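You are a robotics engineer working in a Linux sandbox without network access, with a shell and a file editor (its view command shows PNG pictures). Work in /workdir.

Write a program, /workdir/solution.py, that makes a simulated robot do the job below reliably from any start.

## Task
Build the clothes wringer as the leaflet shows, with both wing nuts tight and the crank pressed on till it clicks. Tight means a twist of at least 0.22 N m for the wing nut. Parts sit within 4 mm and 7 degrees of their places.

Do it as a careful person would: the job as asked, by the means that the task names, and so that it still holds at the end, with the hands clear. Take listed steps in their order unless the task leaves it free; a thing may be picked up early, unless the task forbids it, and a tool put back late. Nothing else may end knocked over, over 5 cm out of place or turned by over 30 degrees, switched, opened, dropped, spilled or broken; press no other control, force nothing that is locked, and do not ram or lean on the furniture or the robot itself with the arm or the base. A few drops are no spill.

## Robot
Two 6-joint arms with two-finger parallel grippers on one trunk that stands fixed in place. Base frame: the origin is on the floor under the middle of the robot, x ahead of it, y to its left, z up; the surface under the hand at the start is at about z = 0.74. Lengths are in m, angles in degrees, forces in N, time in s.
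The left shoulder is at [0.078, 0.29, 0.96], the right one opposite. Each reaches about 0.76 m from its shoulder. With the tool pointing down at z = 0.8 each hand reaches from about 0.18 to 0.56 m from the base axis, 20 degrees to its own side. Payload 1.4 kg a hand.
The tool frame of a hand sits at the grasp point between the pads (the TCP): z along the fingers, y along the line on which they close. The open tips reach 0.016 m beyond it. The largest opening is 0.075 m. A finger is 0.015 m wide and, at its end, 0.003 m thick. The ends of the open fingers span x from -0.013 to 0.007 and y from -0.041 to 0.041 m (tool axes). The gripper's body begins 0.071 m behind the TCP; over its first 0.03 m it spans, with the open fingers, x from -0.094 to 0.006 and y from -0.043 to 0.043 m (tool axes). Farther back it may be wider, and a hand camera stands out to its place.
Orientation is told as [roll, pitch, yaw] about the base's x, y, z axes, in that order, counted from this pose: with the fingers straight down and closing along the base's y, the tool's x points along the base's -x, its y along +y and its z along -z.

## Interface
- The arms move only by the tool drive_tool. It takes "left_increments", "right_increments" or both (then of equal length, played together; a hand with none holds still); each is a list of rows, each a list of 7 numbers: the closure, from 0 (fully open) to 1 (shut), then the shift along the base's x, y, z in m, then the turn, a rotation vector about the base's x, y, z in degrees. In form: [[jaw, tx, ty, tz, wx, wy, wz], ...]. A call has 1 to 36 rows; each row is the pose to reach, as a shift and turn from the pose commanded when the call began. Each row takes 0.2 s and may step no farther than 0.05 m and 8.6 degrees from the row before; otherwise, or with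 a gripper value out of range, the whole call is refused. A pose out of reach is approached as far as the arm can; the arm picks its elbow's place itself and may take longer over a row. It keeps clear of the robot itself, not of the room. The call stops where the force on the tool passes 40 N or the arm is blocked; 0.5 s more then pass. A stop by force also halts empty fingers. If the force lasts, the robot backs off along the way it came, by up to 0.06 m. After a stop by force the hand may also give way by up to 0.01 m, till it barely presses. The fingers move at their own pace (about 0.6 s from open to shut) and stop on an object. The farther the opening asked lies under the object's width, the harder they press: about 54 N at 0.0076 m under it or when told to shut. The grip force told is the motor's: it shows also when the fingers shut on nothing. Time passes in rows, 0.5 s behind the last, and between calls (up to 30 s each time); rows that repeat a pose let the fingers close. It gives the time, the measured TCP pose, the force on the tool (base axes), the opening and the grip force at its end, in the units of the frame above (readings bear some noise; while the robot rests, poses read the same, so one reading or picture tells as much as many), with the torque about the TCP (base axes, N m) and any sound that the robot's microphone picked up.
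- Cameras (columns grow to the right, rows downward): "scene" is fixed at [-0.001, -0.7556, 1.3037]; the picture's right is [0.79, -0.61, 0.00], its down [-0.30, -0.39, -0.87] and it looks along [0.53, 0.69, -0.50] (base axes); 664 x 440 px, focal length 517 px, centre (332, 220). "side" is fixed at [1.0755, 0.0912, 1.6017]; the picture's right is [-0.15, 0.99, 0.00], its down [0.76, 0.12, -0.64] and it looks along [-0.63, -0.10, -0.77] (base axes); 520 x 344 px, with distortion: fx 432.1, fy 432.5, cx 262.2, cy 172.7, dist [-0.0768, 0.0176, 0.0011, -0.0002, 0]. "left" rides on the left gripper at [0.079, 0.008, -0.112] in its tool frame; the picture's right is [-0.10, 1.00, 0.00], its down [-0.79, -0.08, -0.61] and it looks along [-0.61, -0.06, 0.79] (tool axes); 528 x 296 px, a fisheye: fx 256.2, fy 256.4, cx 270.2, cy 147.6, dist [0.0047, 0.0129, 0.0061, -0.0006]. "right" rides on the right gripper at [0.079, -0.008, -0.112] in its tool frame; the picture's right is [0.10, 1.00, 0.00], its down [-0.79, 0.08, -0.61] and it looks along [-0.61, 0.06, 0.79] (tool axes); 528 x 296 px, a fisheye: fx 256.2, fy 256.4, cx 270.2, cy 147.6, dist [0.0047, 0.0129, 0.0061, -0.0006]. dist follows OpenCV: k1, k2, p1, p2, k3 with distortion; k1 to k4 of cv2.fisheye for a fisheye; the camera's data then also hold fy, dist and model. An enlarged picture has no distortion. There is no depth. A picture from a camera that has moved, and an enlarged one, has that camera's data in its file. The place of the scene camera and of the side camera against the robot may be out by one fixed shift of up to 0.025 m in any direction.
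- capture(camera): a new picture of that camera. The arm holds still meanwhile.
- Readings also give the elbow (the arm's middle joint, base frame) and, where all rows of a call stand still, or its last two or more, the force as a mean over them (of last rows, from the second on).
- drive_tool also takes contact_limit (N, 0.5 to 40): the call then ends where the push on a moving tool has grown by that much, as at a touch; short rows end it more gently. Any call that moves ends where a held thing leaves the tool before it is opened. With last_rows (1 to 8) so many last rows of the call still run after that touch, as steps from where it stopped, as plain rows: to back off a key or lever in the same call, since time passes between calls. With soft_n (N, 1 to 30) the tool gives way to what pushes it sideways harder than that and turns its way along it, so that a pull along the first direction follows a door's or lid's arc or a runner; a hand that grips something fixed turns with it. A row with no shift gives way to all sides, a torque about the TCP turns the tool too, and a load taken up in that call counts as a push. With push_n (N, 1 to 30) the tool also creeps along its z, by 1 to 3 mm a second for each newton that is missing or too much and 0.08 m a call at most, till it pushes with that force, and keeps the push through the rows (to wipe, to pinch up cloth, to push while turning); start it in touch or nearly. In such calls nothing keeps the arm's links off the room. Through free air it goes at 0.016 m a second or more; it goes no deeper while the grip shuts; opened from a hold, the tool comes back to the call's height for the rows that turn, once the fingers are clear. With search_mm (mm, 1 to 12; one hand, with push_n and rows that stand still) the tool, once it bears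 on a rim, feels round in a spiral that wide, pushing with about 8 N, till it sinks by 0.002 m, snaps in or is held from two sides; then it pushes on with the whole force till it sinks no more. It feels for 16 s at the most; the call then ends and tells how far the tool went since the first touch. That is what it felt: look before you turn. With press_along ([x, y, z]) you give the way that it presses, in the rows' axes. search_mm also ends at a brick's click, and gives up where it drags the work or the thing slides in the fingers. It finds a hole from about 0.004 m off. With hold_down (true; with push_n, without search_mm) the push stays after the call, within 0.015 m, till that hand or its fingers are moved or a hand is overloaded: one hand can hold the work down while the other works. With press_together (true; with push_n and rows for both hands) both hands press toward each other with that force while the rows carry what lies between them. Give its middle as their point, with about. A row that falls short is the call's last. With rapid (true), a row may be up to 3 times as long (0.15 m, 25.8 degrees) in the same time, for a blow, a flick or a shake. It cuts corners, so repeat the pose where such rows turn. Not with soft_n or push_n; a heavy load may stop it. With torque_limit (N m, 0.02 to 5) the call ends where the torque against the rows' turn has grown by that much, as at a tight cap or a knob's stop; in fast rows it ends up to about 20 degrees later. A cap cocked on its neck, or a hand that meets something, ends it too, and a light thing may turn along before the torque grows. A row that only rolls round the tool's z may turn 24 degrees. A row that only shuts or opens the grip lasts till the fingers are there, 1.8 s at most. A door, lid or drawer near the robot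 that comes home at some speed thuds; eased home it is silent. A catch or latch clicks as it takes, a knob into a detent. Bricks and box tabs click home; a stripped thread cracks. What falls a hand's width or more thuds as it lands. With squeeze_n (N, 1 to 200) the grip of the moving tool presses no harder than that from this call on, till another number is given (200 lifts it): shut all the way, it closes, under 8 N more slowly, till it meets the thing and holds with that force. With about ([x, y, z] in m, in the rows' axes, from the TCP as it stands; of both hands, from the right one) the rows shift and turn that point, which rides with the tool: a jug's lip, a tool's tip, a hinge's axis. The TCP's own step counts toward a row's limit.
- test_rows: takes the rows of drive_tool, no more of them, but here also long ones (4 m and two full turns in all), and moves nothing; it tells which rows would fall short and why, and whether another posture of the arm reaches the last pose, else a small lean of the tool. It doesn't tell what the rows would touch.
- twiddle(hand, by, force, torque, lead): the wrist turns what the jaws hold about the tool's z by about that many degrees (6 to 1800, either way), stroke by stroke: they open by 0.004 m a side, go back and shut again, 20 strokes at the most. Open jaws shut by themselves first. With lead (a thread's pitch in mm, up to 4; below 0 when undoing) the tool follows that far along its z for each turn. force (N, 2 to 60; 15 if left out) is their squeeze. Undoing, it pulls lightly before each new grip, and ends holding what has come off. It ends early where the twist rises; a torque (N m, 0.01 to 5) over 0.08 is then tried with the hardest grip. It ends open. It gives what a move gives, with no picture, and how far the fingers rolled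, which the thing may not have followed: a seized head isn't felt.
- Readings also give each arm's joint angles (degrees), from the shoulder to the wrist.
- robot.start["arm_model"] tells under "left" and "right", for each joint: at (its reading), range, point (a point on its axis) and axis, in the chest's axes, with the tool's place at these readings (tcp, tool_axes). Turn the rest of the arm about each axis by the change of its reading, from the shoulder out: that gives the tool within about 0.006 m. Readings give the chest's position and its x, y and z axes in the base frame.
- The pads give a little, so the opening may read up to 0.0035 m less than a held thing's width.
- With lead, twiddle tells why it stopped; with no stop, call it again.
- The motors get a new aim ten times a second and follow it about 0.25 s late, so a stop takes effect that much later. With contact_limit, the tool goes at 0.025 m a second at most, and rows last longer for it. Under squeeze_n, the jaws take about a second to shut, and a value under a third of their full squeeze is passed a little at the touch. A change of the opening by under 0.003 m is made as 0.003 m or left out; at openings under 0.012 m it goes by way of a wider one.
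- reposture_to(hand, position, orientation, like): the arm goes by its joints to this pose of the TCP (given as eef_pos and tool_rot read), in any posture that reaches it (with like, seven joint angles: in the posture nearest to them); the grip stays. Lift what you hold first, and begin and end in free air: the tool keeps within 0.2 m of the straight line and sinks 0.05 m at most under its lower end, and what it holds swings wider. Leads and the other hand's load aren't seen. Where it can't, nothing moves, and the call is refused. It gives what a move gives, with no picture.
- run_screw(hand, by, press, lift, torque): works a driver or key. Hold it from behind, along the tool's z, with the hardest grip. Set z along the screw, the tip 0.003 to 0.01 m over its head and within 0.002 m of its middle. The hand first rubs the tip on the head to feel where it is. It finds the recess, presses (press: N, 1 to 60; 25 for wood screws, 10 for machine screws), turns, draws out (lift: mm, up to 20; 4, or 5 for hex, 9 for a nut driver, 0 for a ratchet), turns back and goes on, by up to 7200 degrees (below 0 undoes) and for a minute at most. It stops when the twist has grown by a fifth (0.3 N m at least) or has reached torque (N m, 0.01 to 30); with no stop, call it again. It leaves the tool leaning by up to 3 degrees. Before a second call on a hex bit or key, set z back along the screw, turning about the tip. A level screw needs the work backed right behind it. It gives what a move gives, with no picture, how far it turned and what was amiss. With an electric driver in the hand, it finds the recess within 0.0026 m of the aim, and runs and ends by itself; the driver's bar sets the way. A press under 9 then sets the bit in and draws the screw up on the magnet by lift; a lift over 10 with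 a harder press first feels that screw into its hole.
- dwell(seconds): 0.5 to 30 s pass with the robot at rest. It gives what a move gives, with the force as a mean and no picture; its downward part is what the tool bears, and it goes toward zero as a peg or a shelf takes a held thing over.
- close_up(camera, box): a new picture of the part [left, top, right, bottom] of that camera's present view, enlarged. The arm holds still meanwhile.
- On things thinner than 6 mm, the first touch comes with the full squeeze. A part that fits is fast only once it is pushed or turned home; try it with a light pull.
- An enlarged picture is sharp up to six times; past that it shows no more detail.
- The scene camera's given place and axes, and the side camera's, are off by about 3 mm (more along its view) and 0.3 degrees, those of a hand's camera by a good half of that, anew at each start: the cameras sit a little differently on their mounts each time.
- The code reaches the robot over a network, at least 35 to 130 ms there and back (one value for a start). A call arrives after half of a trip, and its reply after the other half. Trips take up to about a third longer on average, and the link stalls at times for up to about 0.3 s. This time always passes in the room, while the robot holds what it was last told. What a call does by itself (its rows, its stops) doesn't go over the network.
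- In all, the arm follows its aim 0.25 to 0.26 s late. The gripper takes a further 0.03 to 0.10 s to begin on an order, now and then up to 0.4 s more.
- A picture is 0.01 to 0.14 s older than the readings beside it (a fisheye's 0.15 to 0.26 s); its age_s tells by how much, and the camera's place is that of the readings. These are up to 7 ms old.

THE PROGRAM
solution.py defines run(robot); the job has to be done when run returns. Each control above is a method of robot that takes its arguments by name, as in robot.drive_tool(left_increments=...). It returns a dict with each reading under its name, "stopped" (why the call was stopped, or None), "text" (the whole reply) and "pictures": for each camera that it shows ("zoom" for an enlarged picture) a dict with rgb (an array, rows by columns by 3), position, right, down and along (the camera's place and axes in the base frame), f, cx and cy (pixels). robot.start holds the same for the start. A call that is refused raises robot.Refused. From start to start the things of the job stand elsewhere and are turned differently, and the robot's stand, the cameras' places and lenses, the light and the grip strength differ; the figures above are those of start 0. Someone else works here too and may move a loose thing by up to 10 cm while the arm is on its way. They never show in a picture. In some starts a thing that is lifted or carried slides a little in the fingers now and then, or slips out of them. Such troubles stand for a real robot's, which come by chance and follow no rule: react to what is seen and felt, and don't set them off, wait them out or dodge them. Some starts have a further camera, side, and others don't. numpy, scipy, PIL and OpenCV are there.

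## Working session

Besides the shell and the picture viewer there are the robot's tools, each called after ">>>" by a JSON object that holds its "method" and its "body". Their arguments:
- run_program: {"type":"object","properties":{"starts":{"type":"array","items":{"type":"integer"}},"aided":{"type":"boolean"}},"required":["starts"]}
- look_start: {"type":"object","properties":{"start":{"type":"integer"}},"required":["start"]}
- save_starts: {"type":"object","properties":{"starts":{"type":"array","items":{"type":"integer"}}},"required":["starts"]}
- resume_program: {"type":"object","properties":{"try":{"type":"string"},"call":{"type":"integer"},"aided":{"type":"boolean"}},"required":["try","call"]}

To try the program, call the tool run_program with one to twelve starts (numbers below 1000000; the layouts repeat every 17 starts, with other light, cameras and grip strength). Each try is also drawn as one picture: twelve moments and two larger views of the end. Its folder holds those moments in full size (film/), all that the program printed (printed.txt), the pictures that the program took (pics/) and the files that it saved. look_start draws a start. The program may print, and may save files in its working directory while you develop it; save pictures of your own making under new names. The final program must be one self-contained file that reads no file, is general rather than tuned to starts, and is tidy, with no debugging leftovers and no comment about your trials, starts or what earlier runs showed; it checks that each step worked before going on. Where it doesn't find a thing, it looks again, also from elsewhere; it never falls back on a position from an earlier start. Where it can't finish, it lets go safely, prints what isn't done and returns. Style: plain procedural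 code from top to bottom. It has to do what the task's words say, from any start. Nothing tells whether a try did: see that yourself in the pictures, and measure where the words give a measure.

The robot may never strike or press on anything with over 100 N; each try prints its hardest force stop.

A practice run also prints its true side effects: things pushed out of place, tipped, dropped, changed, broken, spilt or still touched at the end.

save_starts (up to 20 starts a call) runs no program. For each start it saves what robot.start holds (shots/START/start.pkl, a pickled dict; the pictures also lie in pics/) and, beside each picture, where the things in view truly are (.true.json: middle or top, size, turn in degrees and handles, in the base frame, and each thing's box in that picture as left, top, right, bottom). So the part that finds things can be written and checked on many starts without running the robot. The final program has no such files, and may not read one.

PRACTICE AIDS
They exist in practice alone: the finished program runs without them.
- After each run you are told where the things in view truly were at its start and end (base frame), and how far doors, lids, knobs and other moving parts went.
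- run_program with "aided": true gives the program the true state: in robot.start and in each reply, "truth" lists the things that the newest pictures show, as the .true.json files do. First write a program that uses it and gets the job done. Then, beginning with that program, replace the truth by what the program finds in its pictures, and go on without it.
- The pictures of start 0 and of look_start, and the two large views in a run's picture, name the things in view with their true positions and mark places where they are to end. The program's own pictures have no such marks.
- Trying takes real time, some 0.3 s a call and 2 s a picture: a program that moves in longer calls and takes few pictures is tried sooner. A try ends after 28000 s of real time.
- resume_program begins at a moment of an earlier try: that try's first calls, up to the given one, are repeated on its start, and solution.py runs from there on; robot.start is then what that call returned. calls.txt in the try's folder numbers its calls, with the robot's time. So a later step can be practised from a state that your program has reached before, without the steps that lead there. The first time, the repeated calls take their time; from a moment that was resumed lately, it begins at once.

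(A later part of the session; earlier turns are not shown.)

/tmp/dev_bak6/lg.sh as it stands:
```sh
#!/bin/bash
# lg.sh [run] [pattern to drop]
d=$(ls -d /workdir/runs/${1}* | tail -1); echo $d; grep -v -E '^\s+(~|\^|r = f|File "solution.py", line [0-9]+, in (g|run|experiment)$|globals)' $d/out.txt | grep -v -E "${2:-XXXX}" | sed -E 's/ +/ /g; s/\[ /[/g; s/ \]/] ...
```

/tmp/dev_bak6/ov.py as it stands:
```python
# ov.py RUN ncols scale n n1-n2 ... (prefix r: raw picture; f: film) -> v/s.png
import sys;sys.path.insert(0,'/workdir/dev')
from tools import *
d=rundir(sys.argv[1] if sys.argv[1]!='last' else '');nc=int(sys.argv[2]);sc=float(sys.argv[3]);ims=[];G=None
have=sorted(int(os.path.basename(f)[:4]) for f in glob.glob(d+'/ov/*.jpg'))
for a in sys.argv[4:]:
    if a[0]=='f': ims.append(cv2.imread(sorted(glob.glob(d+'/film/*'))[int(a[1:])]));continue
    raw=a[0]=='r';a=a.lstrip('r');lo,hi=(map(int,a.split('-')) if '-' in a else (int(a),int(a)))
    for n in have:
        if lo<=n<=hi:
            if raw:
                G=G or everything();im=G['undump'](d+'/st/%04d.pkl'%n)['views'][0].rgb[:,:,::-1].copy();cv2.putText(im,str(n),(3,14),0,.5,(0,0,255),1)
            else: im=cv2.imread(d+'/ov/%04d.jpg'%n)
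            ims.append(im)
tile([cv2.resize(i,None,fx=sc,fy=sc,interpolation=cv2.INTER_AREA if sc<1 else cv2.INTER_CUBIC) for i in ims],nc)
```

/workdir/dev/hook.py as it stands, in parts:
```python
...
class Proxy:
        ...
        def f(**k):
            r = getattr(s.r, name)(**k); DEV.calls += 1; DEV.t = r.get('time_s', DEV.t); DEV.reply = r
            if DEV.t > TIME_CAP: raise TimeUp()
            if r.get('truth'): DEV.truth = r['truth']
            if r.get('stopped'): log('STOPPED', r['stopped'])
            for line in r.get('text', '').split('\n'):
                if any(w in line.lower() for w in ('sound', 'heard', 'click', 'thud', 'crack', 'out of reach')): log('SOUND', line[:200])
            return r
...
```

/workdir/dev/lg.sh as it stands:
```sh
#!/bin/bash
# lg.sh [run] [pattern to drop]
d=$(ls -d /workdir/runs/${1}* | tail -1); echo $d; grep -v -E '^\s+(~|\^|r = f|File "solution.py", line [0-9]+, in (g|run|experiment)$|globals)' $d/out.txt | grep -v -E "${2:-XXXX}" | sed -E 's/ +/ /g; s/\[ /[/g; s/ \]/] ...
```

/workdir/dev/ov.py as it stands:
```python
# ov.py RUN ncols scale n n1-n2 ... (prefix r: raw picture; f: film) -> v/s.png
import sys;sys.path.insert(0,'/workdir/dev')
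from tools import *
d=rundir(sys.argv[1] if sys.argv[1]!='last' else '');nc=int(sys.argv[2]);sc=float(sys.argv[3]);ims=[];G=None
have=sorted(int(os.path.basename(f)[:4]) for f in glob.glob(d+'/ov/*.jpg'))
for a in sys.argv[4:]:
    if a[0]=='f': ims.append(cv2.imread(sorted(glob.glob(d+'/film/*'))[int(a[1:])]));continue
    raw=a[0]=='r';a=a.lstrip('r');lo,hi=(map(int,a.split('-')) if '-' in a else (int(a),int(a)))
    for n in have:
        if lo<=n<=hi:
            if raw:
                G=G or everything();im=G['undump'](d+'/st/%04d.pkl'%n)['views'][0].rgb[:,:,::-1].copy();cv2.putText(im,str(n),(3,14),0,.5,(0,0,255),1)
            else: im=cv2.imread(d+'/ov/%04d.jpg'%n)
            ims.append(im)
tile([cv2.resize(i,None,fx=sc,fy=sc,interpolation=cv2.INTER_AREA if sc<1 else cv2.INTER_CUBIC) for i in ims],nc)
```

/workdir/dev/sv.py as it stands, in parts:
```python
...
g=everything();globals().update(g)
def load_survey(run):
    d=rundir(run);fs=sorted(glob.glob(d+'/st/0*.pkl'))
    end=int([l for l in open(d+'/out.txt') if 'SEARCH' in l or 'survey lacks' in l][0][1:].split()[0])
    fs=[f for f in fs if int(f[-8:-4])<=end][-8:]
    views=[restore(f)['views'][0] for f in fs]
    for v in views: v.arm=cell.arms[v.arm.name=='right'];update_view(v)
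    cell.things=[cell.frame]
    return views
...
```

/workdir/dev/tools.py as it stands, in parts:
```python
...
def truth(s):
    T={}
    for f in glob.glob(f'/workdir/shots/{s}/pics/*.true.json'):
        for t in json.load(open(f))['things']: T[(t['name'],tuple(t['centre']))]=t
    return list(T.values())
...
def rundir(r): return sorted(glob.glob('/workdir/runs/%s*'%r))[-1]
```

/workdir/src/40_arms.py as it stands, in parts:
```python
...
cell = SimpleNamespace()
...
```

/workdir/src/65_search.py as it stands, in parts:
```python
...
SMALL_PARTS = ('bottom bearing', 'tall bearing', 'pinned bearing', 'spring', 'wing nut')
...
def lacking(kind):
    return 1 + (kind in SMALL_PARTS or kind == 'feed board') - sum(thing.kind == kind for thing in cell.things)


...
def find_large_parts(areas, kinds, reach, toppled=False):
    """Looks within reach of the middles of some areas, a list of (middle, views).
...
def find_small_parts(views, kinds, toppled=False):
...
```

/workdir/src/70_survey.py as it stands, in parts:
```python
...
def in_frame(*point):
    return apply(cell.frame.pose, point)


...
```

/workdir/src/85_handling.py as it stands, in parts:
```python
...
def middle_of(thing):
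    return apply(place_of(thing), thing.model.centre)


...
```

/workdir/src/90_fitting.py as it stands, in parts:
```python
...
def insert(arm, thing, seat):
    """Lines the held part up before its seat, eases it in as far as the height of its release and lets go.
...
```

View /workdir/v/s.png

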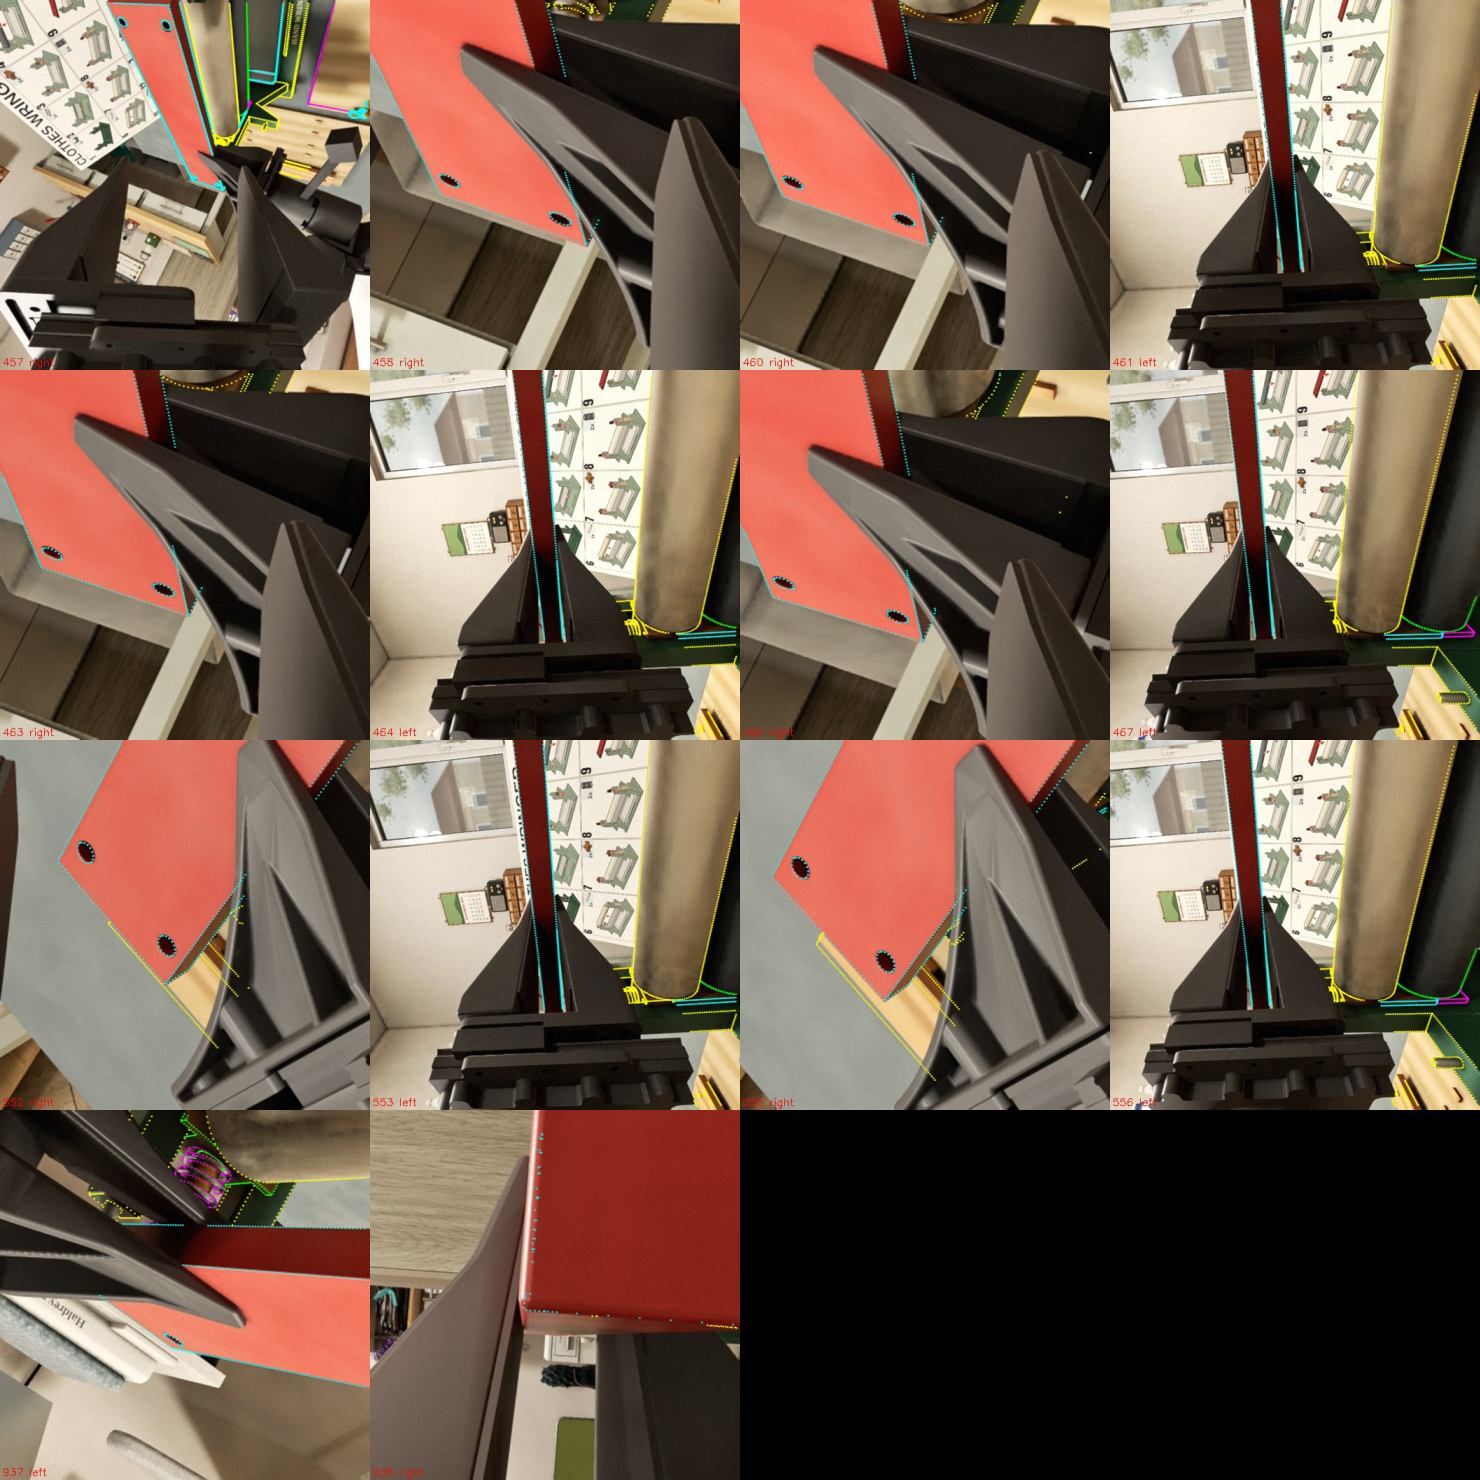

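```bash
cd /workdir; dev/lg.sh 042_start43 " fit | settle |STROKE|swing" | sed -n '/CK wing nut/,$p' | sed -n '/TAKE . feed/,$p' | cut -c1-210 | uniq | head -60
```

```text
[956 1782s] TAKE r feed board [-81.3 -427. 20.5] w46 tilt40 yaw-1 [0. 0. 7.]
[964 1798s] took 45.1 [0. 0.5 0.8] [0.2 0. 0.]
[966 1800s] PASS [300. -100. 1005.] [0. 0. 180.] tilt40 yaw90
[968 1806s] TAKE l feed board [-145.5 -48.3 266.6] w10 tilt90 yaw-80 [-13. -131. 5.]
[977 1820s] took 9.7 [-0.8 -0.8 0.] [0. 0. 0.1]
[983 1830s] INSERT l feed board [56.5 0. 97.] h9 tilt90 yaw-77
[985 1836s] M l L32 [63.8 5.4 134.9] [-0.4 0.9 5.6] v [0.8 2.9] F [0. 1. 2.]
[988 1844s] M r NOFRAME L32 [63.7 5.3 134.3] [-0.4 0.9 5.6] v [0.8 2.4] F [1. -1. 0.]
[989 1844s] M r NOFRAME L32 [63.7 5.3 134.1] [-0.4 1. 5.6] v [0.8 2.4] F [1. -1. 0.]
[992 1847s] M rl L19 [54.9 -0.3 113.3] [0.2 0.4 -0.3] v [0.7 2.] F [-3. -0. 1.]
[995 1850s] M rl L19 [55.4 0.4 115.5] [0. 0.2 -0.1] v [0.6 1.8] F [-2. 0. 1.]
[998 1853s] M rl L19 [56.3 -1.4 117.1] [0. -0.2 -0.1] v [0.5 1.7] F [-2. -0. 0.]
[1001 1856s] M rl L19 [56.2 1. 115.] [-0. -0.1 0.1] v [0.5 1.6] F [-2. 0. 1.]
[1004 1859s] M rl L19 [56.5 0.4 114.9] [0. -0. 0.1] v [0.5 1.5] F [-1. -0. 0.]
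[1007 1862s] M rl L9 [57.6 0.1 109.8] [0. -0.3 0.] v [0.5 1.5] F [-2. -0. 0.]
[1010 1864s] M rl L9 [58.1 -0.1 109.2] [-0. -0.6 -0.1] v [0.5 1.5] F [-2. 0. 1.]
[1014 1869s] M rl L19 [57.2 -0.2 119.7] [0.2 0.3 0.3] v [0.6 1.5] F [-1. 0. 1.]
[1017 1872s] M rl L19 [57. 0.9 116.3] [-0. -0.1 0.4] v [0.5 1.4] F [-3. -1. 1.]
[1020 1875s] M rl L19 [57.2 -0.2 115.3] [0. 0.2 0.2] v [0.5 1.3] F [-2. 1. 1.]
[1023 1878s] M rl L19 [57.3 -0.8 115.9] [-0.1 -0.2 0.3] v [0.5 1.3] F [-2. -0. 1.]
[1026 1882s] M rl L19 [56.9 0.3 114.8] [0.1 -0. 0.4] v [0.5 1.3] F [-2. 0. 0.]
[1029 1885s] M rl L19 [57.2 0.7 115.7] [-0.2 -0.1 0.2] v [0.5 1.3] F [-1. -1. 1.]
[1032 1888s] M rl L9 [57.9 0.8 111.6] [-0.2 -0.9 -0.] v [0.4 1.2] F [-1. 0. 2.]
[1035 1890s] M rl L9 [65.8 5.9 111.9] [-1.2 -5.5 1.1] v [1.7 1.7] F [-3. 0. 4.]
[1039 1896s] M rl L19 [64.1 4. 118.3] [1.6 -5.3 1.2] v [1.2 1.4] F [-0. -0. 1.]
[1043 1899s] M rl L19 [64.3 -1.9 117.] [-0.8 -4.8 0.9] v [1.9 1.9] F [-1. -0. 1.]
[1047 1903s] M rl L19 [64.6 6.9 115.9] [-0.8 -5.1 1.] v [2. 2.] F [2. -1. -1.]
[1051 1908s] M rl L19 [64.4 4.4 117.9] [0.6 -4.9 1.2] v [2. 2.] F [2. 1. 2.]
[1055 1912s] M rl L19 [64.9 7. 116.9] [-0.4 -5. 1.1] v [2.1 2.1] F [2. 0. 1.]
[1059 1916s] M rl L19 [65.5 5.3 112.9] [-0.5 -4.8 1.] v [2.2 2.2] F [3. 1. 0.]
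[1063 1920s] M rl L9 [65.7 4.8 110.] [-0.8 -6. 0.9] v [1.8 1.8] F [-0. 2. 4.]
[1067 1923s] M rl L9 [65.8 4.7 109.5] [-1.1 -6.9 0.8] v [1.7 1.7] F [-0. 1. 4.]
[1072 1930s] M rl L19 [64.3 -1.8 120.7] [-0.3 -4.7 1.] v [1.3 1.5] F [1. -1. 2.]
[1076 1934s] M rl L19 [64.4 0.4 116.2] [0.3 -4.7 0.8] v [6. 6.] F [4. -1. 2.]
[1080 1938s] M rl L19 [61.7 12. 117.2] [1.6 -0.4 1.1] v [2. 2.] F [3. -0. 1.]
[1084 1943s] M rl UNSEEN L19 [43.3 -3.5 126.7] [-1.4 -1.9 -3.3] v [2. 2.] F [2. 1. 4.]
[1088 1946s] M rl UNSEEN L19 [42.2 -2.2 126.2] [-1.1 -1.8 -3.4] v [7.3 7.2] F [-1. -0. 4.]
[1092 1950s] M rl UNSEEN L19 [43.4 -1.9 126.7] [-1.3 -1.2 -3.] v [7.2 7.1] F [-0. 0. 6.]
[1096 1956s] M rl L9 [45.1 -13.9 121.] [-1.6 -3.9 2.2] v [2.9 2.9] F [-3. 2. 11.]
[1100 1961s] M rl L9 [45.5 -15.3 118.2] [-1.8 -4.9 2.7] v [3.1 3.1] F [-7. 3. 18.]
[1102 1966s] SOUND left hand out of reach, approached as far as the arm can: row 2 (row 2: the arm can't take that pose from this posture; short by 0.006 m and 5.0 degrees)
feed board: the left arm was stopped: a pose was out of reach
[1102 1966s] RECOVER
[1107 1972s] PASS [303.5 -100. 886.4] [-68.88 0. 166.3] tilt84 yaw-91
feed board: no clear way for the left arm
[1108 1976s] RECOVER
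[1113 1988s] PASS [303.5 -100. 886.4] [-68.88 0. 166.3] tilt84 yaw-91
[1117 2001s] PUT_AWAY
feed board: the feed board is not seen in the hand
[1120 2018s] RECOVER
[1127 2032s] SEARCH
[1131 2038s] TAKE l feed board [-62.6 375.3 17.7] w46 tilt40 yaw-1 [0. -30. 7.]
[1139 2055s] took 45.3 [0. -0.8 0.8] [0.3 0. 0.]
[1141 2057s] PASS [300. 100. 1005.] [0. 0. 0.] tilt41 yaw-90
[1143 2063s] TAKE r feed board [-152.4 141. 265.5] w10 tilt91 yaw70 [17. -131. 5.]
[1152 2077s] took 9.5 [0.2 0.4 0.] [0. 0. 0.]
[1158 2087s] INSERT r feed board [56.5 0. 97.] h9 tilt90 yaw69
[1160 2094s] M r L32 [52.9 4.1 134.5] [0.7 0.4 -1.3] v [2.5 0.9] F [2. -0. 0.]
[1163 2102s] M l L32 [51.3 4.1 134.] [0.6 0.5 -0.5] v [0.7 0.6] F [1. 1. 0.]
[1165 2102s] M l L32 [50.7 4.4 134.4] [0.9 0.5 -0.3] v [0.5 0.5] F [1. 1. 0.]
```

```bash
cd /workdir; dev/lg.sh 042_start43 " fit | settle |STROKE|swing" | awk -F'[][ ]' '$2>=1168 && $2<=1330' | cut -c1-150 | uniq | head -44;  python3 dev/ov.py 042_start43 4 0.7 985-989 1003-1004 1031-1035 1042-1043 1083-1084
```

```text
[1168 2106s] M lr L19 [57.9 -1.4 117.6] [0.4 -0.2 0.1] v [0.7 0.4] F [1. 0. -2.]
[1171 2109s] M lr L19 [55.9 -0.2 116.5] [0.2 0.7 -0.] v [0.7 0.4] F [-2. -0. 1.]
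[1174 2112s] M lr L9 [56.7 0.2 105.4] [0.2 0.8 -0.] v [0.7 0.3] F [-2. -1. 1.]
[1178 2117s] M lr L0 [56.1 -1.4 97.2] [-0.1 0.4 -0.2] v [0.9 0.5] F 
[1178 2117s] sits True [[-0.1, -1.4, 0.1], [-0.8, -1.4, 0.4]]
[1178 2117s] ended at [56.1 -1.4 97.2] [-0.07 0.43 -0.17]
[1178 2117s] == CK feed board wall 3908 cpu 513
[1178 2117s] RECOVER
[1182 2123s] RECOVER
[1186 2128s] RECOVER
[1190 2133s] RECOVER
[1194 2137s] RECOVER
[1198 2142s] RECOVER
[1202 2146s] RECOVER
[1211 2164s] END wall 3957 cpu 523
```

View /workdir/v/s.png

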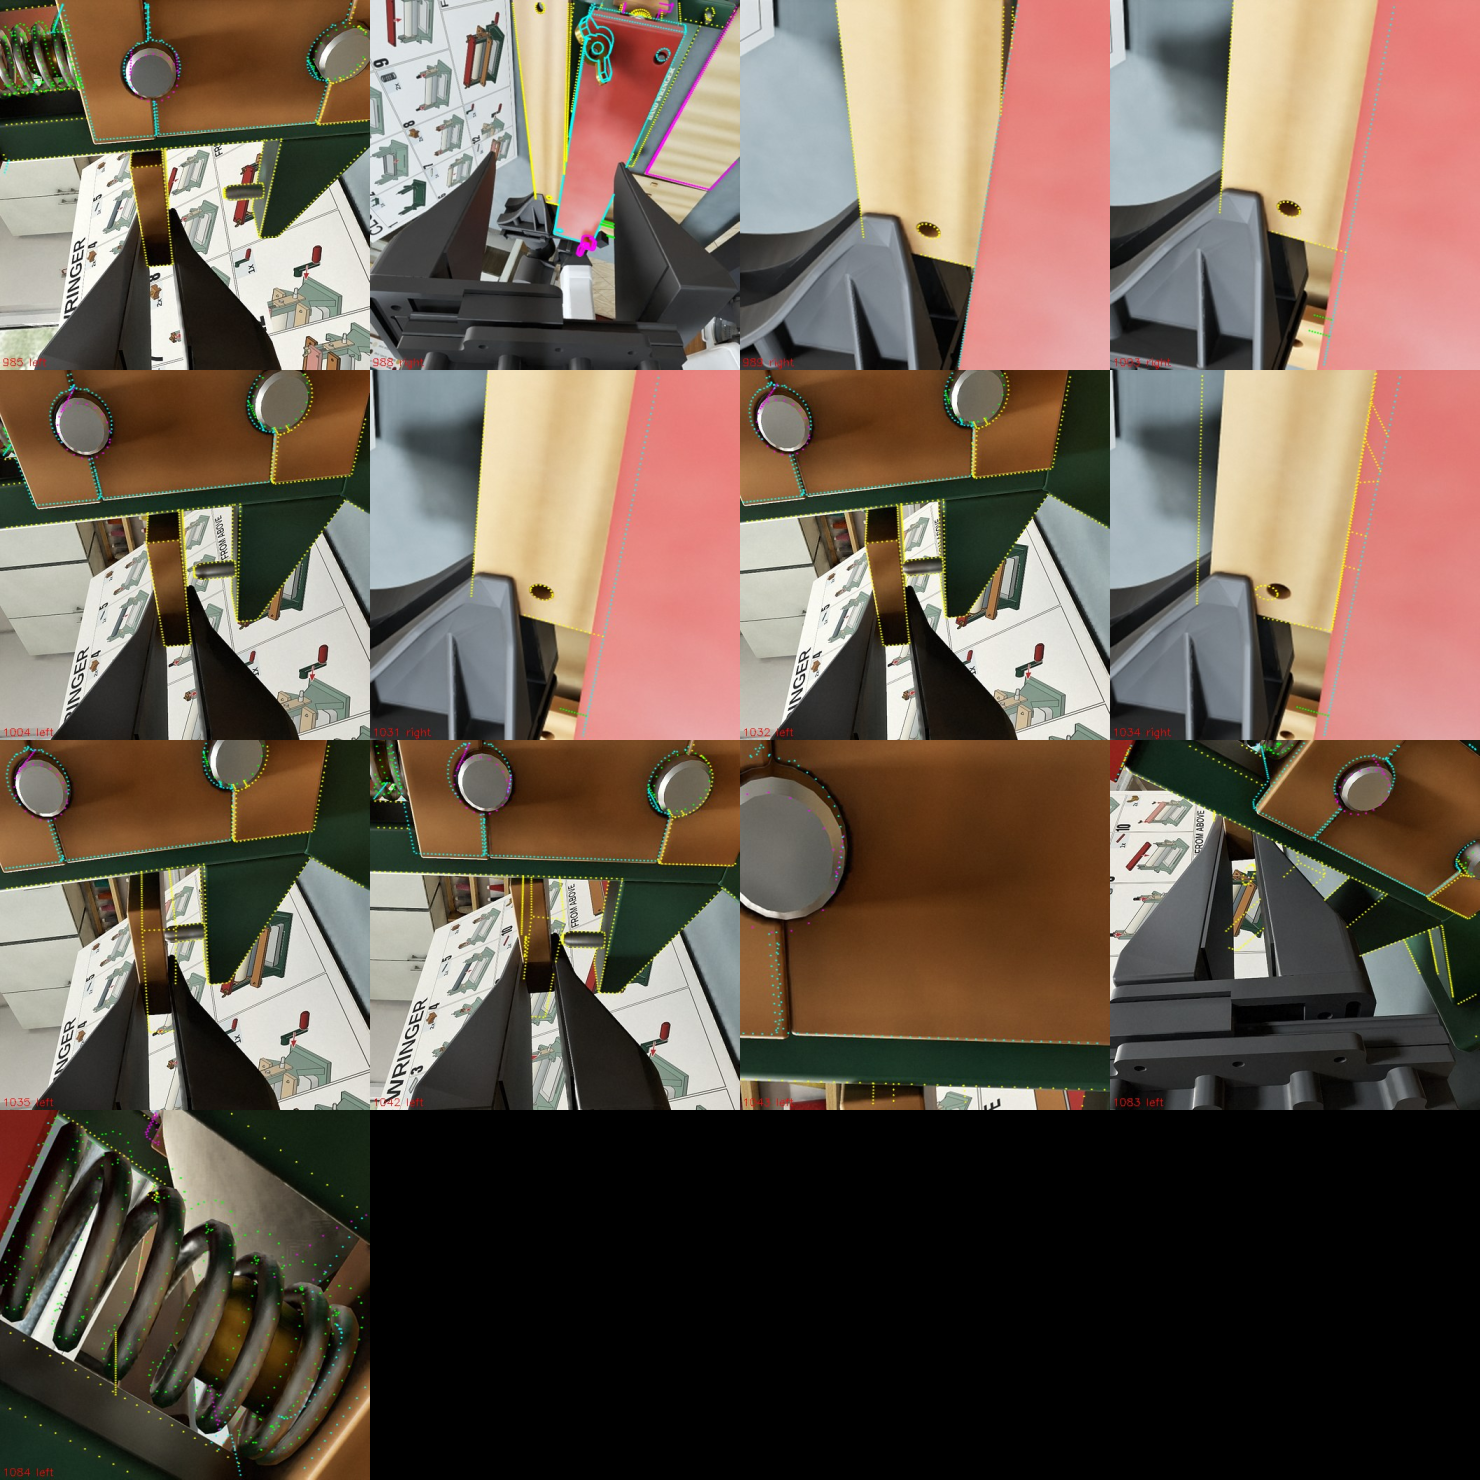

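```bash
cd /workdir; dev/lg.sh 042_start43 " settle " | awk -F'[][ ]' '$2>=1031 && $2<=1043' | cut -c1-130;  dev/lg.sh 042_start37 " fit | settle | M |STROKE|swing|ended|sits True|took" | sed -n '/CK pinned/,$p' | cut -c1-150 | uniq | head -50
```

```text
[1031 1888s] fit r frame 0.00 n0 x0 e-0 [0. 0. 0.] [0. 0. 0.]
[1031 1888s] fit r feed board 0.82 n94 x1 e37 [-0. -0.2 0.7] [0.3 0.1 0.3]
[1032 1888s] fit l frame 0.78 n149 x2 e54 [-0.8 0.2 0.1] [-0. 0. -0.2]
[1032 1888s] fit l feed board 0.82 n106 x0 e43 [0. -0. -0.] [0. 0.1 0.2]
[1032 1888s] M rl L9 [57.9 0.8 111.6] [-0.2 -0.9 -0.] v [0.4 1.2] F [-1. 0. 2.]
[1034 1890s] fit r frame 0.00 n0 x0 e-0 [0. 0. 0.] [0. 0. 0.]
[1034 1890s] fit r feed board 0.35 n217 x0 e-14 [-0.3 -0.6 0.7] [0.2 0.1 0.1]
[1034 1890s] fit r feed board 0.63 n229 x23 e41 BOLD [5.2 6.5 -3.1] [-1.6 -4.9 1.3]
[1035 1890s] fit l frame 0.79 n146 x1 e54 [-0.3 0.5 -0.1] [0.1 0.1 -0.2]
[1035 1890s] fit l feed board 0.54 n91 x42 e-4 [-0.8 1.9 3.7] [-0.3 0.7 -0.]
[1035 1890s] fit l feed board 0.62 n132 x107 e-9 BOLD [-7.8 17.1 -8.3] [0.3 2.1 9.1]
[1035 1890s] M rl L9 [65.8 5.9 111.9] [-1.2 -5.5 1.1] v [1.7 1.7] F [-3. 0. 4.]
[1038 1896s] fit r frame 0.14 n38 x33 e-22 [5.5 -1.8 -1.5] [0. -0.1 0.]
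[1038 1896s] fit r frame 0.21 n47 x70 e-34 BOLD [7. 15.3 24.6] [0. -0. -0.7]
[1038 1896s] fit r feed board 0.63 n229 x29 e39 [2.1 4.6 2.6] [-0.2 -4.9 0.5]
[1038 1896s] fit r feed board 0.64 n222 x13 e45 BOLD [2.1 -1.7 1.9] [0.7 -5.2 0.6]
[1039 1896s] fit l frame 0.78 n162 x3 e58 [-0.4 0.2 1.1] [-0.1 0.1 -0.2]
[1039 1896s] fit l feed board 0.44 n88 x33 e-10 [4.1 4. 0.3] [-0.3 -0.1 -0.1]
[1039 1896s] fit l feed board 0.47 n70 x43 e-11 BOLD [60.9 -3.5 10.1] [1.4 0.8 -23.5]
[1039 1896s] M rl L19 [64.1 4. 118.3] [1.6 -5.3 1.2] v [1.2 1.4] F [-0. -0. 1.]
[1041 1899s] fit r frame 0.00 n0 x0 e-0 [0. 0. 0.] [0. 0. 0.]
[1041 1899s] fit r feed board 0.51 n204 x64 e-3 [4. -2.3 -3.2] [0.1 -4. 0.6]
[1041 1899s] fit r feed board 0.62 n202 x27 e31 BOLD [4. -3.1 -4.] [0.4 -5.9 0.8]
[1042 1899s] fit l frame 0.78 n164 x1 e58 [-0.6 0.4 0.3] [0.4 0.2 -0.2]
[1042 1899s] fit l feed board 0.43 n104 x64 e-21 [5.1 4.6 3.3] [0.2 0.4 0.1]
[1042 1899s] fit l feed board 0.55 n173 x205 e-46 BOLD [-0.5 47. 3.9] [-0.4 -1.2 18.6]
[1043 1899s] fit l frame 0.90 n29 x3 e13 [0.4 0.4 0.] [-0.1 0.1 -0.]
[1043 1899s] fit l feed board 0.61 n18 x98 e-29 [3.2 4.2 6.] [-0.9 -0.5 -0.2]
[1043 1899s] M rl L19 [64.3 -1.9 117.] [-0.8 -4.8 0.9] v [1.9 1.9] F [-1. -0. 1.]
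[515 1197s] == CK pinned bearing wall 2201 cpu 558
[516 1203s] TAKE r pinned bearing [-133.1 -87.5 22.4] w27 tilt30 yaw-1 [-11. 0. 16.]
[526 1214s] INSERT r pinned bearing [0. -126. 135.] h18 tilt31 yaw-1
[547 1241s] == CK pinned bearing wall 2269 cpu 568
[547 1241s] SEARCH
[724 1860s] SEARCH
[733 1901s] TAKE l spring [-204.2 74.2 22.2] w17 tilt31 yaw13 [-0.1 -0. 31.7]
[744 1934s] INSERT l spring [0. 126. 153.] h2 tilt30 yaw-1
[764 1962s] == CK spring wall 3147 cpu 955
[765 1971s] TAKE r spring [-157.2 3.1 20.] w17 tilt50 yaw-3 [0. 4.8 2.2]
[775 1987s] INSERT r spring [0. -126. 153.] h10 tilt34 yaw91
spring: the right arm fell short of its goal
[805 2030s] RECOVER
[813 2042s] == CK spring wall 3275 cpu 981
[813 2042s] TAKE r bridge [-63.2 -351.2 22.6] w56 tilt40 yaw-2 [0. 30. 9.]
[824 2058s] PASS [376.3 102.1 885.5] [57.99 -15.54 140.] tilt57 yaw100
[826 2067s] TAKE l bridge [-170.2 91.5 153.4] w12 tilt48 yaw-3 [15. -40. 6.]
[839 2085s] INSERT l bridge [0. 0. 185.] h1 tilt88 yaw18
bridge: the bridge does not go in
[988 2242s] RECOVER
[993 2249s] INSERT l bridge [0. 0. 185.] h1 tilt89 yaw18
[1023 2284s] == CK bridge wall 3825 cpu 1053
[1025 2297s] TAKE r wing nut [-209.2 -145.6 16.6] w36 tilt20 yaw179 [0. 2. 14.6]
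[1036 2310s] INSERT r wing nut [-20.7 126. 198.] h4 tilt80 yaw70
[1037 2315s] STOPPED stopped in row 15 (right hand): the held thing left the tool; the commanded pose is now the measured one
[1037 2315s] SOUND heard: thud
wing nut: the right arm was stopped: stopped in row 15 (right hand): the held thing left the tool; the commanded pose is now the measured one
[1037 2315s] RECOVER
wing nut: the wing nut has slipped out of the fingers
[1039 2317s] RECOVER
[1043 2322s] SEARCH
[1058 2366s] TAKE l wing nut [-225.7 131.4 15.8] w36 tilt19 yaw144 [0. 2. 14.6]
[1068 2378s] INSERT l wing nut [-20.7 126. 198.] h4 tilt80 yaw19
[1090 2412s] caught True [-1.7 -1.8 -0.3] [-0.03 -0.03 0.03]
[1094 2416s] sits False [[-0.0, 0.0, 3.5]]
[1099 2428s] sits False [[-0.0, -0.0, 3.5]]
[1102 2431s] sits False [[-0.0, 0.0, 3.5]]
wing nut: the wing nut is not in its seat
[1102 2431s] RECOVER
[1106 2438s] SEARCH
[1258 2881s] SEARCH
[1269 2919s] TAKE l wing nut [-202.3 -105.6 16.2] w36 tilt21 yaw-18 [0. 2. 14.6]
wing nut: the wing nut was missed by the fingers, which shut to 13 mm
[1279 2940s] RECOVER
[1284 2946s] SEARCH
[1294 2978s] TAKE l wing nut [-164.1 -70.9 14.4] w36 tilt9 yaw49 [0. 1.8 8.2]
[1306 2994s] PASS [380. -92.6 897.1] [100.84 -100.84 41.77] tilt63 yaw-30
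[1309 3003s] TAKE r wing nut [-168.1 -101.6 148.8] w4 tilt55 yaw90 [17.5 0. 21.2]
wing nut: the wing nut is not where it was
[1314 3011s] RECOVER
```

```bash
cd /workdir; dev/lg.sh 042_start37 " fit | settle | M |STROKE|swing|ended|sits True|took" | head -8 | cut -c1-150; for r in runs/042*; do echo $r $(grep "survey lacks" $r/out.txt); done; ls runs/042_start37/ov | awk -F. '$1>=547 && $1<=560 || $1>=724 && $1<=736' | tr '\n' ' '; python3 dev/ov.py 042_start37 4 0.7 20-36 724-738
```

```text
/workdir/runs/042_start37
[35 51s] SEARCH
[213 754s] survey lacks ['spring']
[213 754s] == CK survey wall 1566 cpu 466
[213 754s] TAKE r drip pan [1.2 -243.8 15.7] w1 tilt40 yaw-3 [-49.6 -60. 16.]
[224 782s] INSERT r drip pan [0. 0. 12.5] h1 tilt44 yaw66
[250 819s] == CK drip pan wall 1649 cpu 481
[252 829s] TAKE l bottom bearing [-132.3 -29.8 16.5] w27 tilt50 yaw-1 [-11. 0. 18.]
runs/042_start34 [35 53s] survey lacks []
runs/042_start35 [35 53s] survey lacks []
runs/042_start36 [203 731s] survey lacks ['spring']
runs/042_start37 [213 754s] survey lacks ['spring']
runs/042_start38 [35 50s] survey lacks []
runs/042_start39 [36 57s] survey lacks []
runs/042_start40 [36 59s] survey lacks []
runs/042_start41 [35 53s] survey lacks []
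runs/042_start42 [35 53s] survey lacks []
runs/042_start43 [39 65s] survey lacks []
0547.jpg 0551.jpg 0553.jpg 0555.jpg 0557.jpg 0560.jpg 0724.jpg 0727.jpg 0729.jpg 0731.jpg 0733.jpg 0736.jpg 
```

View /workdir/v/s.png

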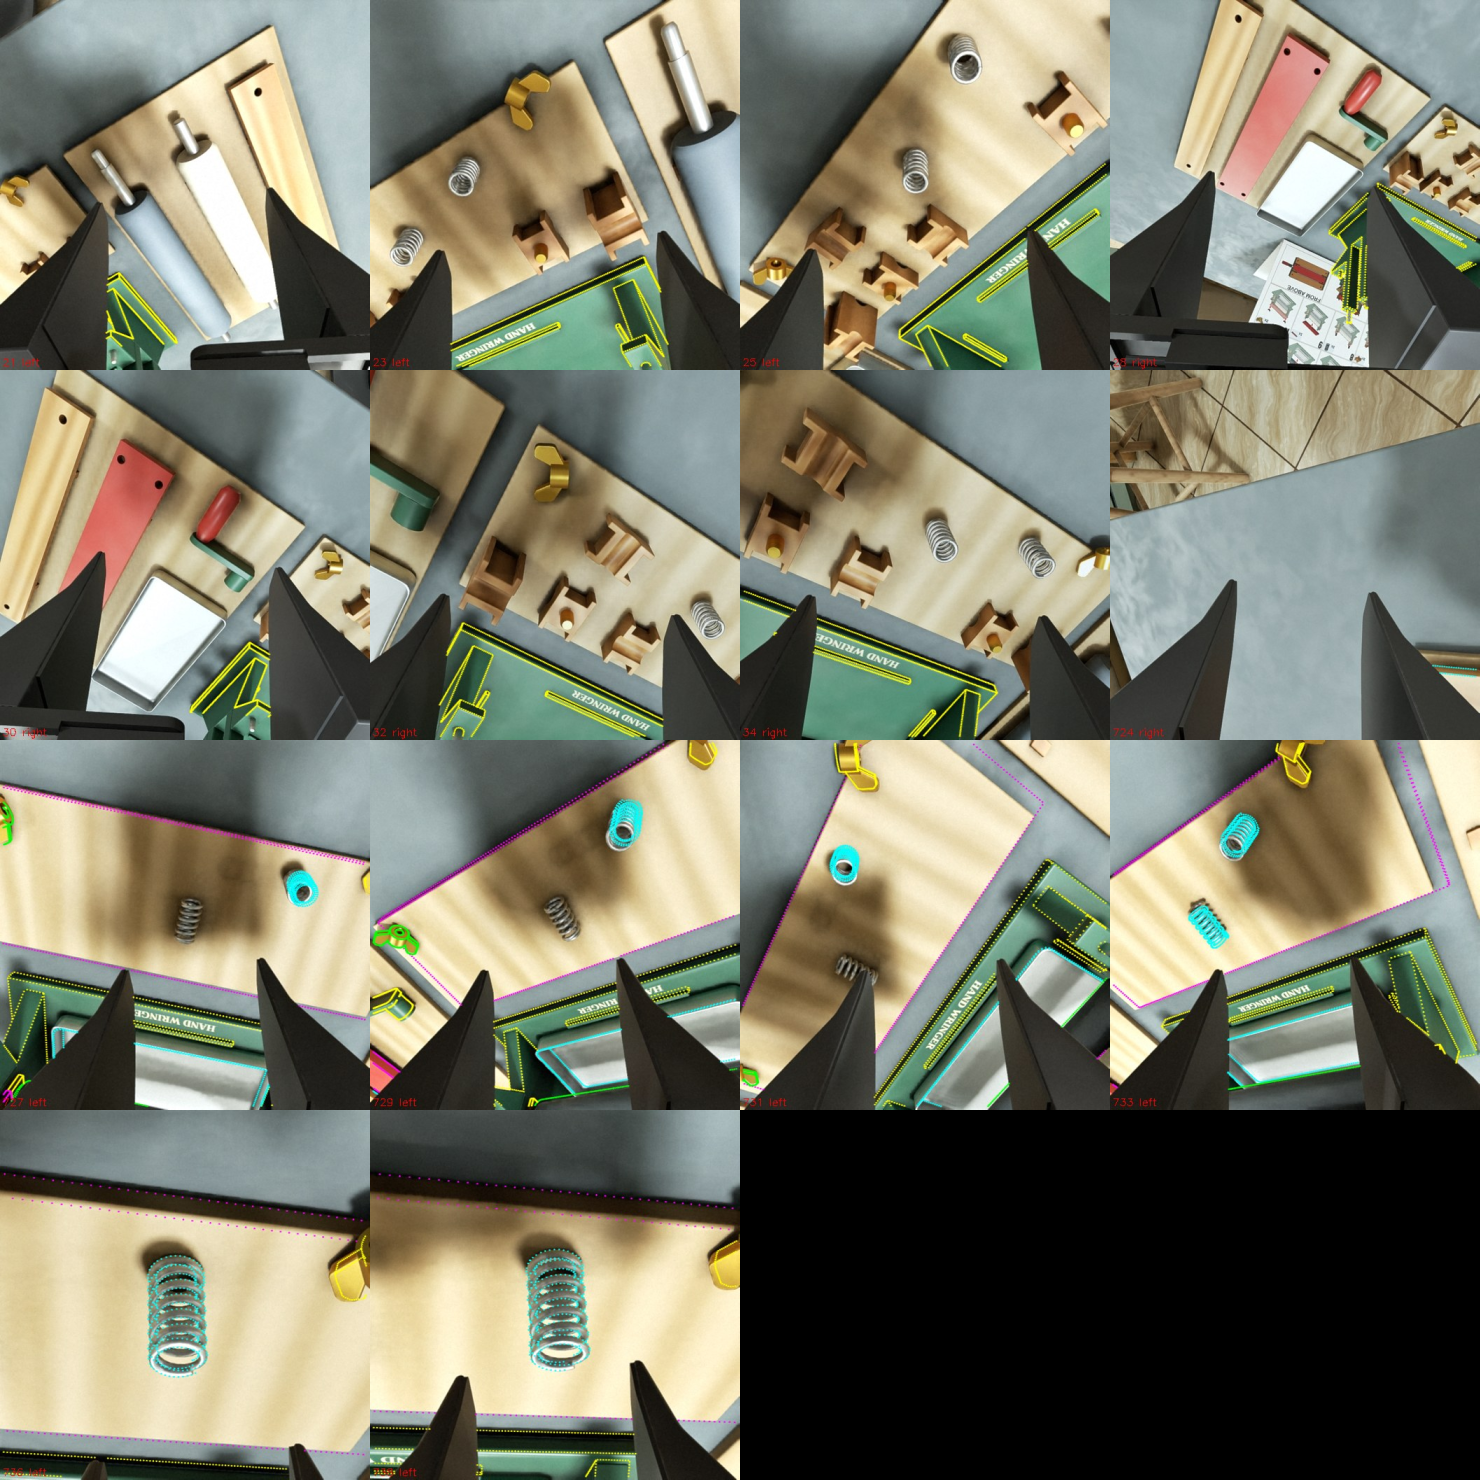

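```bash
cd /workdir; cat dev/sv.py; cat dev/se.py | head -30; ls -d runs/04[12]* runs/038* runs/039*
```

```text
# sv.py RUN : replay the survey's finding offline
import sys;sys.path.insert(0,'/workdir/dev')
from tools import *
g=everything();globals().update(g)
def load_survey(run):
    d=rundir(run);fs=sorted(glob.glob(d+'/st/0*.pkl'))
    end=int([l for l in open(d+'/out.txt') if 'SEARCH' in l or 'survey lacks' in l][0][1:].split()[0])
    fs=[f for f in fs if int(f[-8:-4])<=end][-8:]
    views=[restore(f)['views'][0] for f in fs]
    for v in views: v.arm=cell.arms[v.arm.name=='right'];update_view(v)
    cell.things=[cell.frame]
    return views
if __name__=='__main__':
    views=load_survey(sys.argv[1])
    acc=g['accept']
    def accept2(finds):
        for f in sorted(finds,key=lambda f:-f.evidence)[:14]: print('  ',f.kind,f'e{f.evidence:.0f} s{f.score:.2f} n{f.sightings}',inF(f.middle),round(yaw_of(f.place)))
        acc(finds);print('->',[t.kind for t in cell.things])
    g['accept']=accept2
    beside=[views[0:2],views[4:6]];before=views[2:4]+views[6:8]
    t=time.time()
    find_large_parts([(in_frame(-0.165, 0, 0), before)], ['parts board'], 0.06)
    find_large_parts([(in_frame(-0.07, 0.32 * arm.side, 0), v) for arm, v in zip(cell.arms, beside)], LARGE_PARTS, 0.17)
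    print(time.time()-t)
    tile([draw(v,bodies_of(cell.things)) for v in beside[0]+beside[1]],2)
# se.py RUN a b [kinds to forget] : replay a search's finding offline on pictures a..b (in pairs)
import sys;sys.path.insert(0,'/workdir/dev')
from tools import *
g=everything();globals().update(g)
d=rundir(sys.argv[1]);a,b=map(int,sys.argv[2:4])
fs=[f for f in sorted(glob.glob(d+'/st/0*.pkl')) if a<=int(f[-8:-4])<=b]
acc=g['accept']
def accept2(finds):
    for f in sorted(finds,key=lambda f:-f.evidence)[:3]: print('    ',f.kind,f'e{f.evidence:.0f} s{f.score:.2f} n{f.sightings}',inF(f.middle),round(yaw_of(f.place)))
    n=len(cell.things);acc(finds)
    if len(cell.things)>n: print('  ->',[t.kind for t in cell.things[n:]])
g['accept']=accept2
ims=[]
for k in range(0,len(fs)-1,2):
    views=[restore(f)['views'][0] for f in fs[k:k+2]]
    for v in views: v.arm=cell.arms[v.arm.name=='right'];update_view(v)
    cell.things=[t for t in cell.things if not (t.kind in sys.argv[4:] and t.holder is None)]
    spot=on_level(views[0],(264,264),cell.table+.02)
    print(fs[k][-8:-4],inF(spot),[k for k in SMALL_PARTS+LARGE_PARTS if lacking(k)])
    for toppled in (False, True): find_small_parts(views, SMALL_PARTS, toppled)
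    find_large_parts([(spot, views)], LARGE_PARTS, 0.17, True)
    ims+=[draw(v,bodies_of(cell.things)) for v in views]
tile([cv2.resize(i,None,fx=.7,fy=.7) for i in ims],4)
runs/038_start2
runs/038_start4
runs/038_start9
runs/039_start2
runs/041_start17
runs/041_start18
runs/041_start19
runs/041_start23
runs/041_start25
runs/041_start26
runs/042_start34
runs/042_start35
runs/042_start36
runs/042_start37
runs/042_start38
runs/042_start39
runs/042_start40
runs/042_start41
runs/042_start42
runs/042_start43
```

```bash
cd /workdir; cat > dev/ss.py <<'E'
# ss.py RUN.. : replay the survey's small part finding; prints the finds near the true springs
import sys;sys.path.insert(0,'/workdir/dev')
from sv import *
for run in sys.argv[1:]:
    views=load_survey(run);before=views[2:4]+views[6:8]
    S=int(rundir(run).split('start')[-1])%17
    T=truth(S);F=[np.array(t['centre']) for t in T if 'frame' in t['name']][0]
    acc=g.setdefault('acc0',g['accept']);got=[]
    def accept2(finds): got.extend(finds);acc(finds)
    g['accept']=acc
    find_large_parts([(in_frame(-0.165, 0, 0), before)], ['parts board'], 0.06)
    g['accept']=accept2;t0=time.process_time()
    find_small_parts(before, SMALL_PARTS)
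    out=[]
    for t in T:
        if 'spring' in t['name']:
            p=np.array(t['centre'])-F+middle_of(cell.frame)
            near=sorted([f for f in got if np.linalg.norm(f.middle-p)<0.015],key=lambda f:-f.evidence)
            out.append(f"z{t['centre'][2]} "+' '.join(f'{f.kind[:3]}:e{f.evidence:.0f},s{f.score:.2f},n{f.sightings},d{np.linalg.norm(f.middle-p)*1e3:.0f}' for f in near[:2]))
    C=[np.array(t['centre'])-F+middle_of(cell.frame) for t in T if 'spring' in t['name']]
    false=sorted([f for f in got if f.kind=='spring' and min(np.linalg.norm(f.middle-c) for c in C)>0.015],key=lambda f:-f.evidence)
    print(run,f'{time.process_time()-t0:.0f}s','lacks',[k for k in SMALL_PARTS if lacking(k)],' | '.join(out),'FALSE',[f'e{f.evidence:.0f},s{f.score:.2f}' for f in false[:1]])
E
export OMP_NUM_THREADS=1 OPENBLAS_NUM_THREADS=1
python3 dev/ss.py 042_start3{4,5,6,7,8} 041_start1{7,8,9} > /tmp/o1 2>&1 & python3 dev/ss.py 042_start39 042_start4{0,1,2,3} 041_start2{3,5,6} > /tmp/o2 2>&1; wait; cat /tmp/o1 /tmp/o2 | cut -c1-230
```

```text
042_start34 33s lacks [] z0.763 spr:e52,s0.57,n3,d3 spr:e51,s0.55,n3,d2 | z0.755 spr:e73,s0.61,n3,d4 spr:e72,s0.60,n3,d5 FALSE ['e1,s0.00']
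042_start35 27s lacks [] z0.748 spr:e35,s0.53,n3,d1 spr:e33,s0.54,n3,d4 | z0.763 spr:e68,s0.61,n4,d2 spr:e68,s0.58,n4,d2 FALSE ['e21,s0.49']
042_start36 28s lacks [] z0.763 spr:e47,s0.60,n2,d3 spr:e46,s0.62,n2,d3 | z0.763 spr:e54,s0.54,n4,d7 spr:e51,s0.55,n4,d7 FALSE ['e2,s0.00']
042_start37 29s lacks [] z0.763 spr:e80,s0.59,n4,d4 spr:e73,s0.58,n4,d4 | z0.763 spr:e58,s0.56,n3,d6 spr:e57,s0.55,n3,d6 FALSE ['e2,s0.00']
042_start38 28s lacks [] z0.763 spr:e64,s0.60,n4,d3 spr:e61,s0.59,n4,d3 | z0.755 spr:e76,s0.60,n3,d3 spr:e74,s0.59,n3,d4 FALSE ['e4,s0.43']
041_start17 33s lacks [] z0.763 spr:e61,s0.57,n3,d3 spr:e56,s0.55,n3,d2 | z0.755 spr:e68,s0.59,n3,d2 spr:e67,s0.57,n3,d2 FALSE ['e25,s0.49']
041_start18 27s lacks [] z0.748 spr:e54,s0.62,n3,d5 spr:e38,s0.57,n3,d7 | z0.763 spr:e61,s0.58,n4,d2 spr:e59,s0.59,n4,d2 FALSE ['e13,s0.49']
041_start19 29s lacks [] z0.763 spr:e43,s0.57,n2,d3 spr:e41,s0.56,n2,d4 | z0.763 spr:e49,s0.55,n3,d6 spr:e48,s0.55,n3,d5 FALSE ['e21,s0.47']
042_start39 24s lacks [] z0.763 spr:e46,s0.54,n3,d4 spr:e44,s0.55,n3,d3 | z0.763 spr:e75,s0.58,n4,d2 spr:e74,s0.57,n4,d2 FALSE ['e2,s0.00']
042_start40 24s lacks [] z0.755 spr:e56,s0.61,n2,d6 spr:e55,s0.61,n2,d7 | z0.755 spr:e51,s0.55,n4,d2 spr:e31,s0.57,n4,d4 FALSE ['e2,s0.00']
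042_start41 32s lacks [] z0.763 spr:e43,s0.55,n3,d5 spr:e42,s0.55,n3,d4 | z0.763 spr:e61,s0.60,n3,d3 spr:e57,s0.58,n3,d4 FALSE ['e2,s0.00']
042_start42 25s lacks [] z0.763 spr:e67,s0.57,n3,d3 spr:e67,s0.57,n3,d5 | z0.748 spr:e35,s0.60,n3,d6 spr:e34,s0.62,n3,d5 FALSE ['e1,s0.00']
042_start43 32s lacks [] z0.748 spr:e50,s0.54,n3,d6 spr:e41,s0.51,n3,d2 | z0.763 spr:e52,s0.59,n3,d4 spr:e49,s0.58,n2,d9 FALSE ['e2,s0.00']
041_start23 28s lacks [] z0.755 spr:e62,s0.60,n3,d3 spr:e59,s0.60,n3,d3 | z0.755 spr:e36,s0.51,n4,d1 spr:e35,s0.52,n4,d7 FALSE ['e2,s0.00']
041_start25 28s lacks [] z0.763 spr:e65,s0.59,n3,d3 spr:e64,s0.59,n3,d4 | z0.748 spr:e52,s0.58,n3,d4 spr:e44,s0.58,n3,d4 FALSE ['e11,s0.48']
041_start26 32s lacks [] z0.748 spr:e47,s0.55,n3,d4 spr:e46,s0.54,n3,d5 | z0.763 spr:e56,s0.57,n3,d4 spr:e55,s0.57,n3,d4 FALSE ['e3,s0.00']
```

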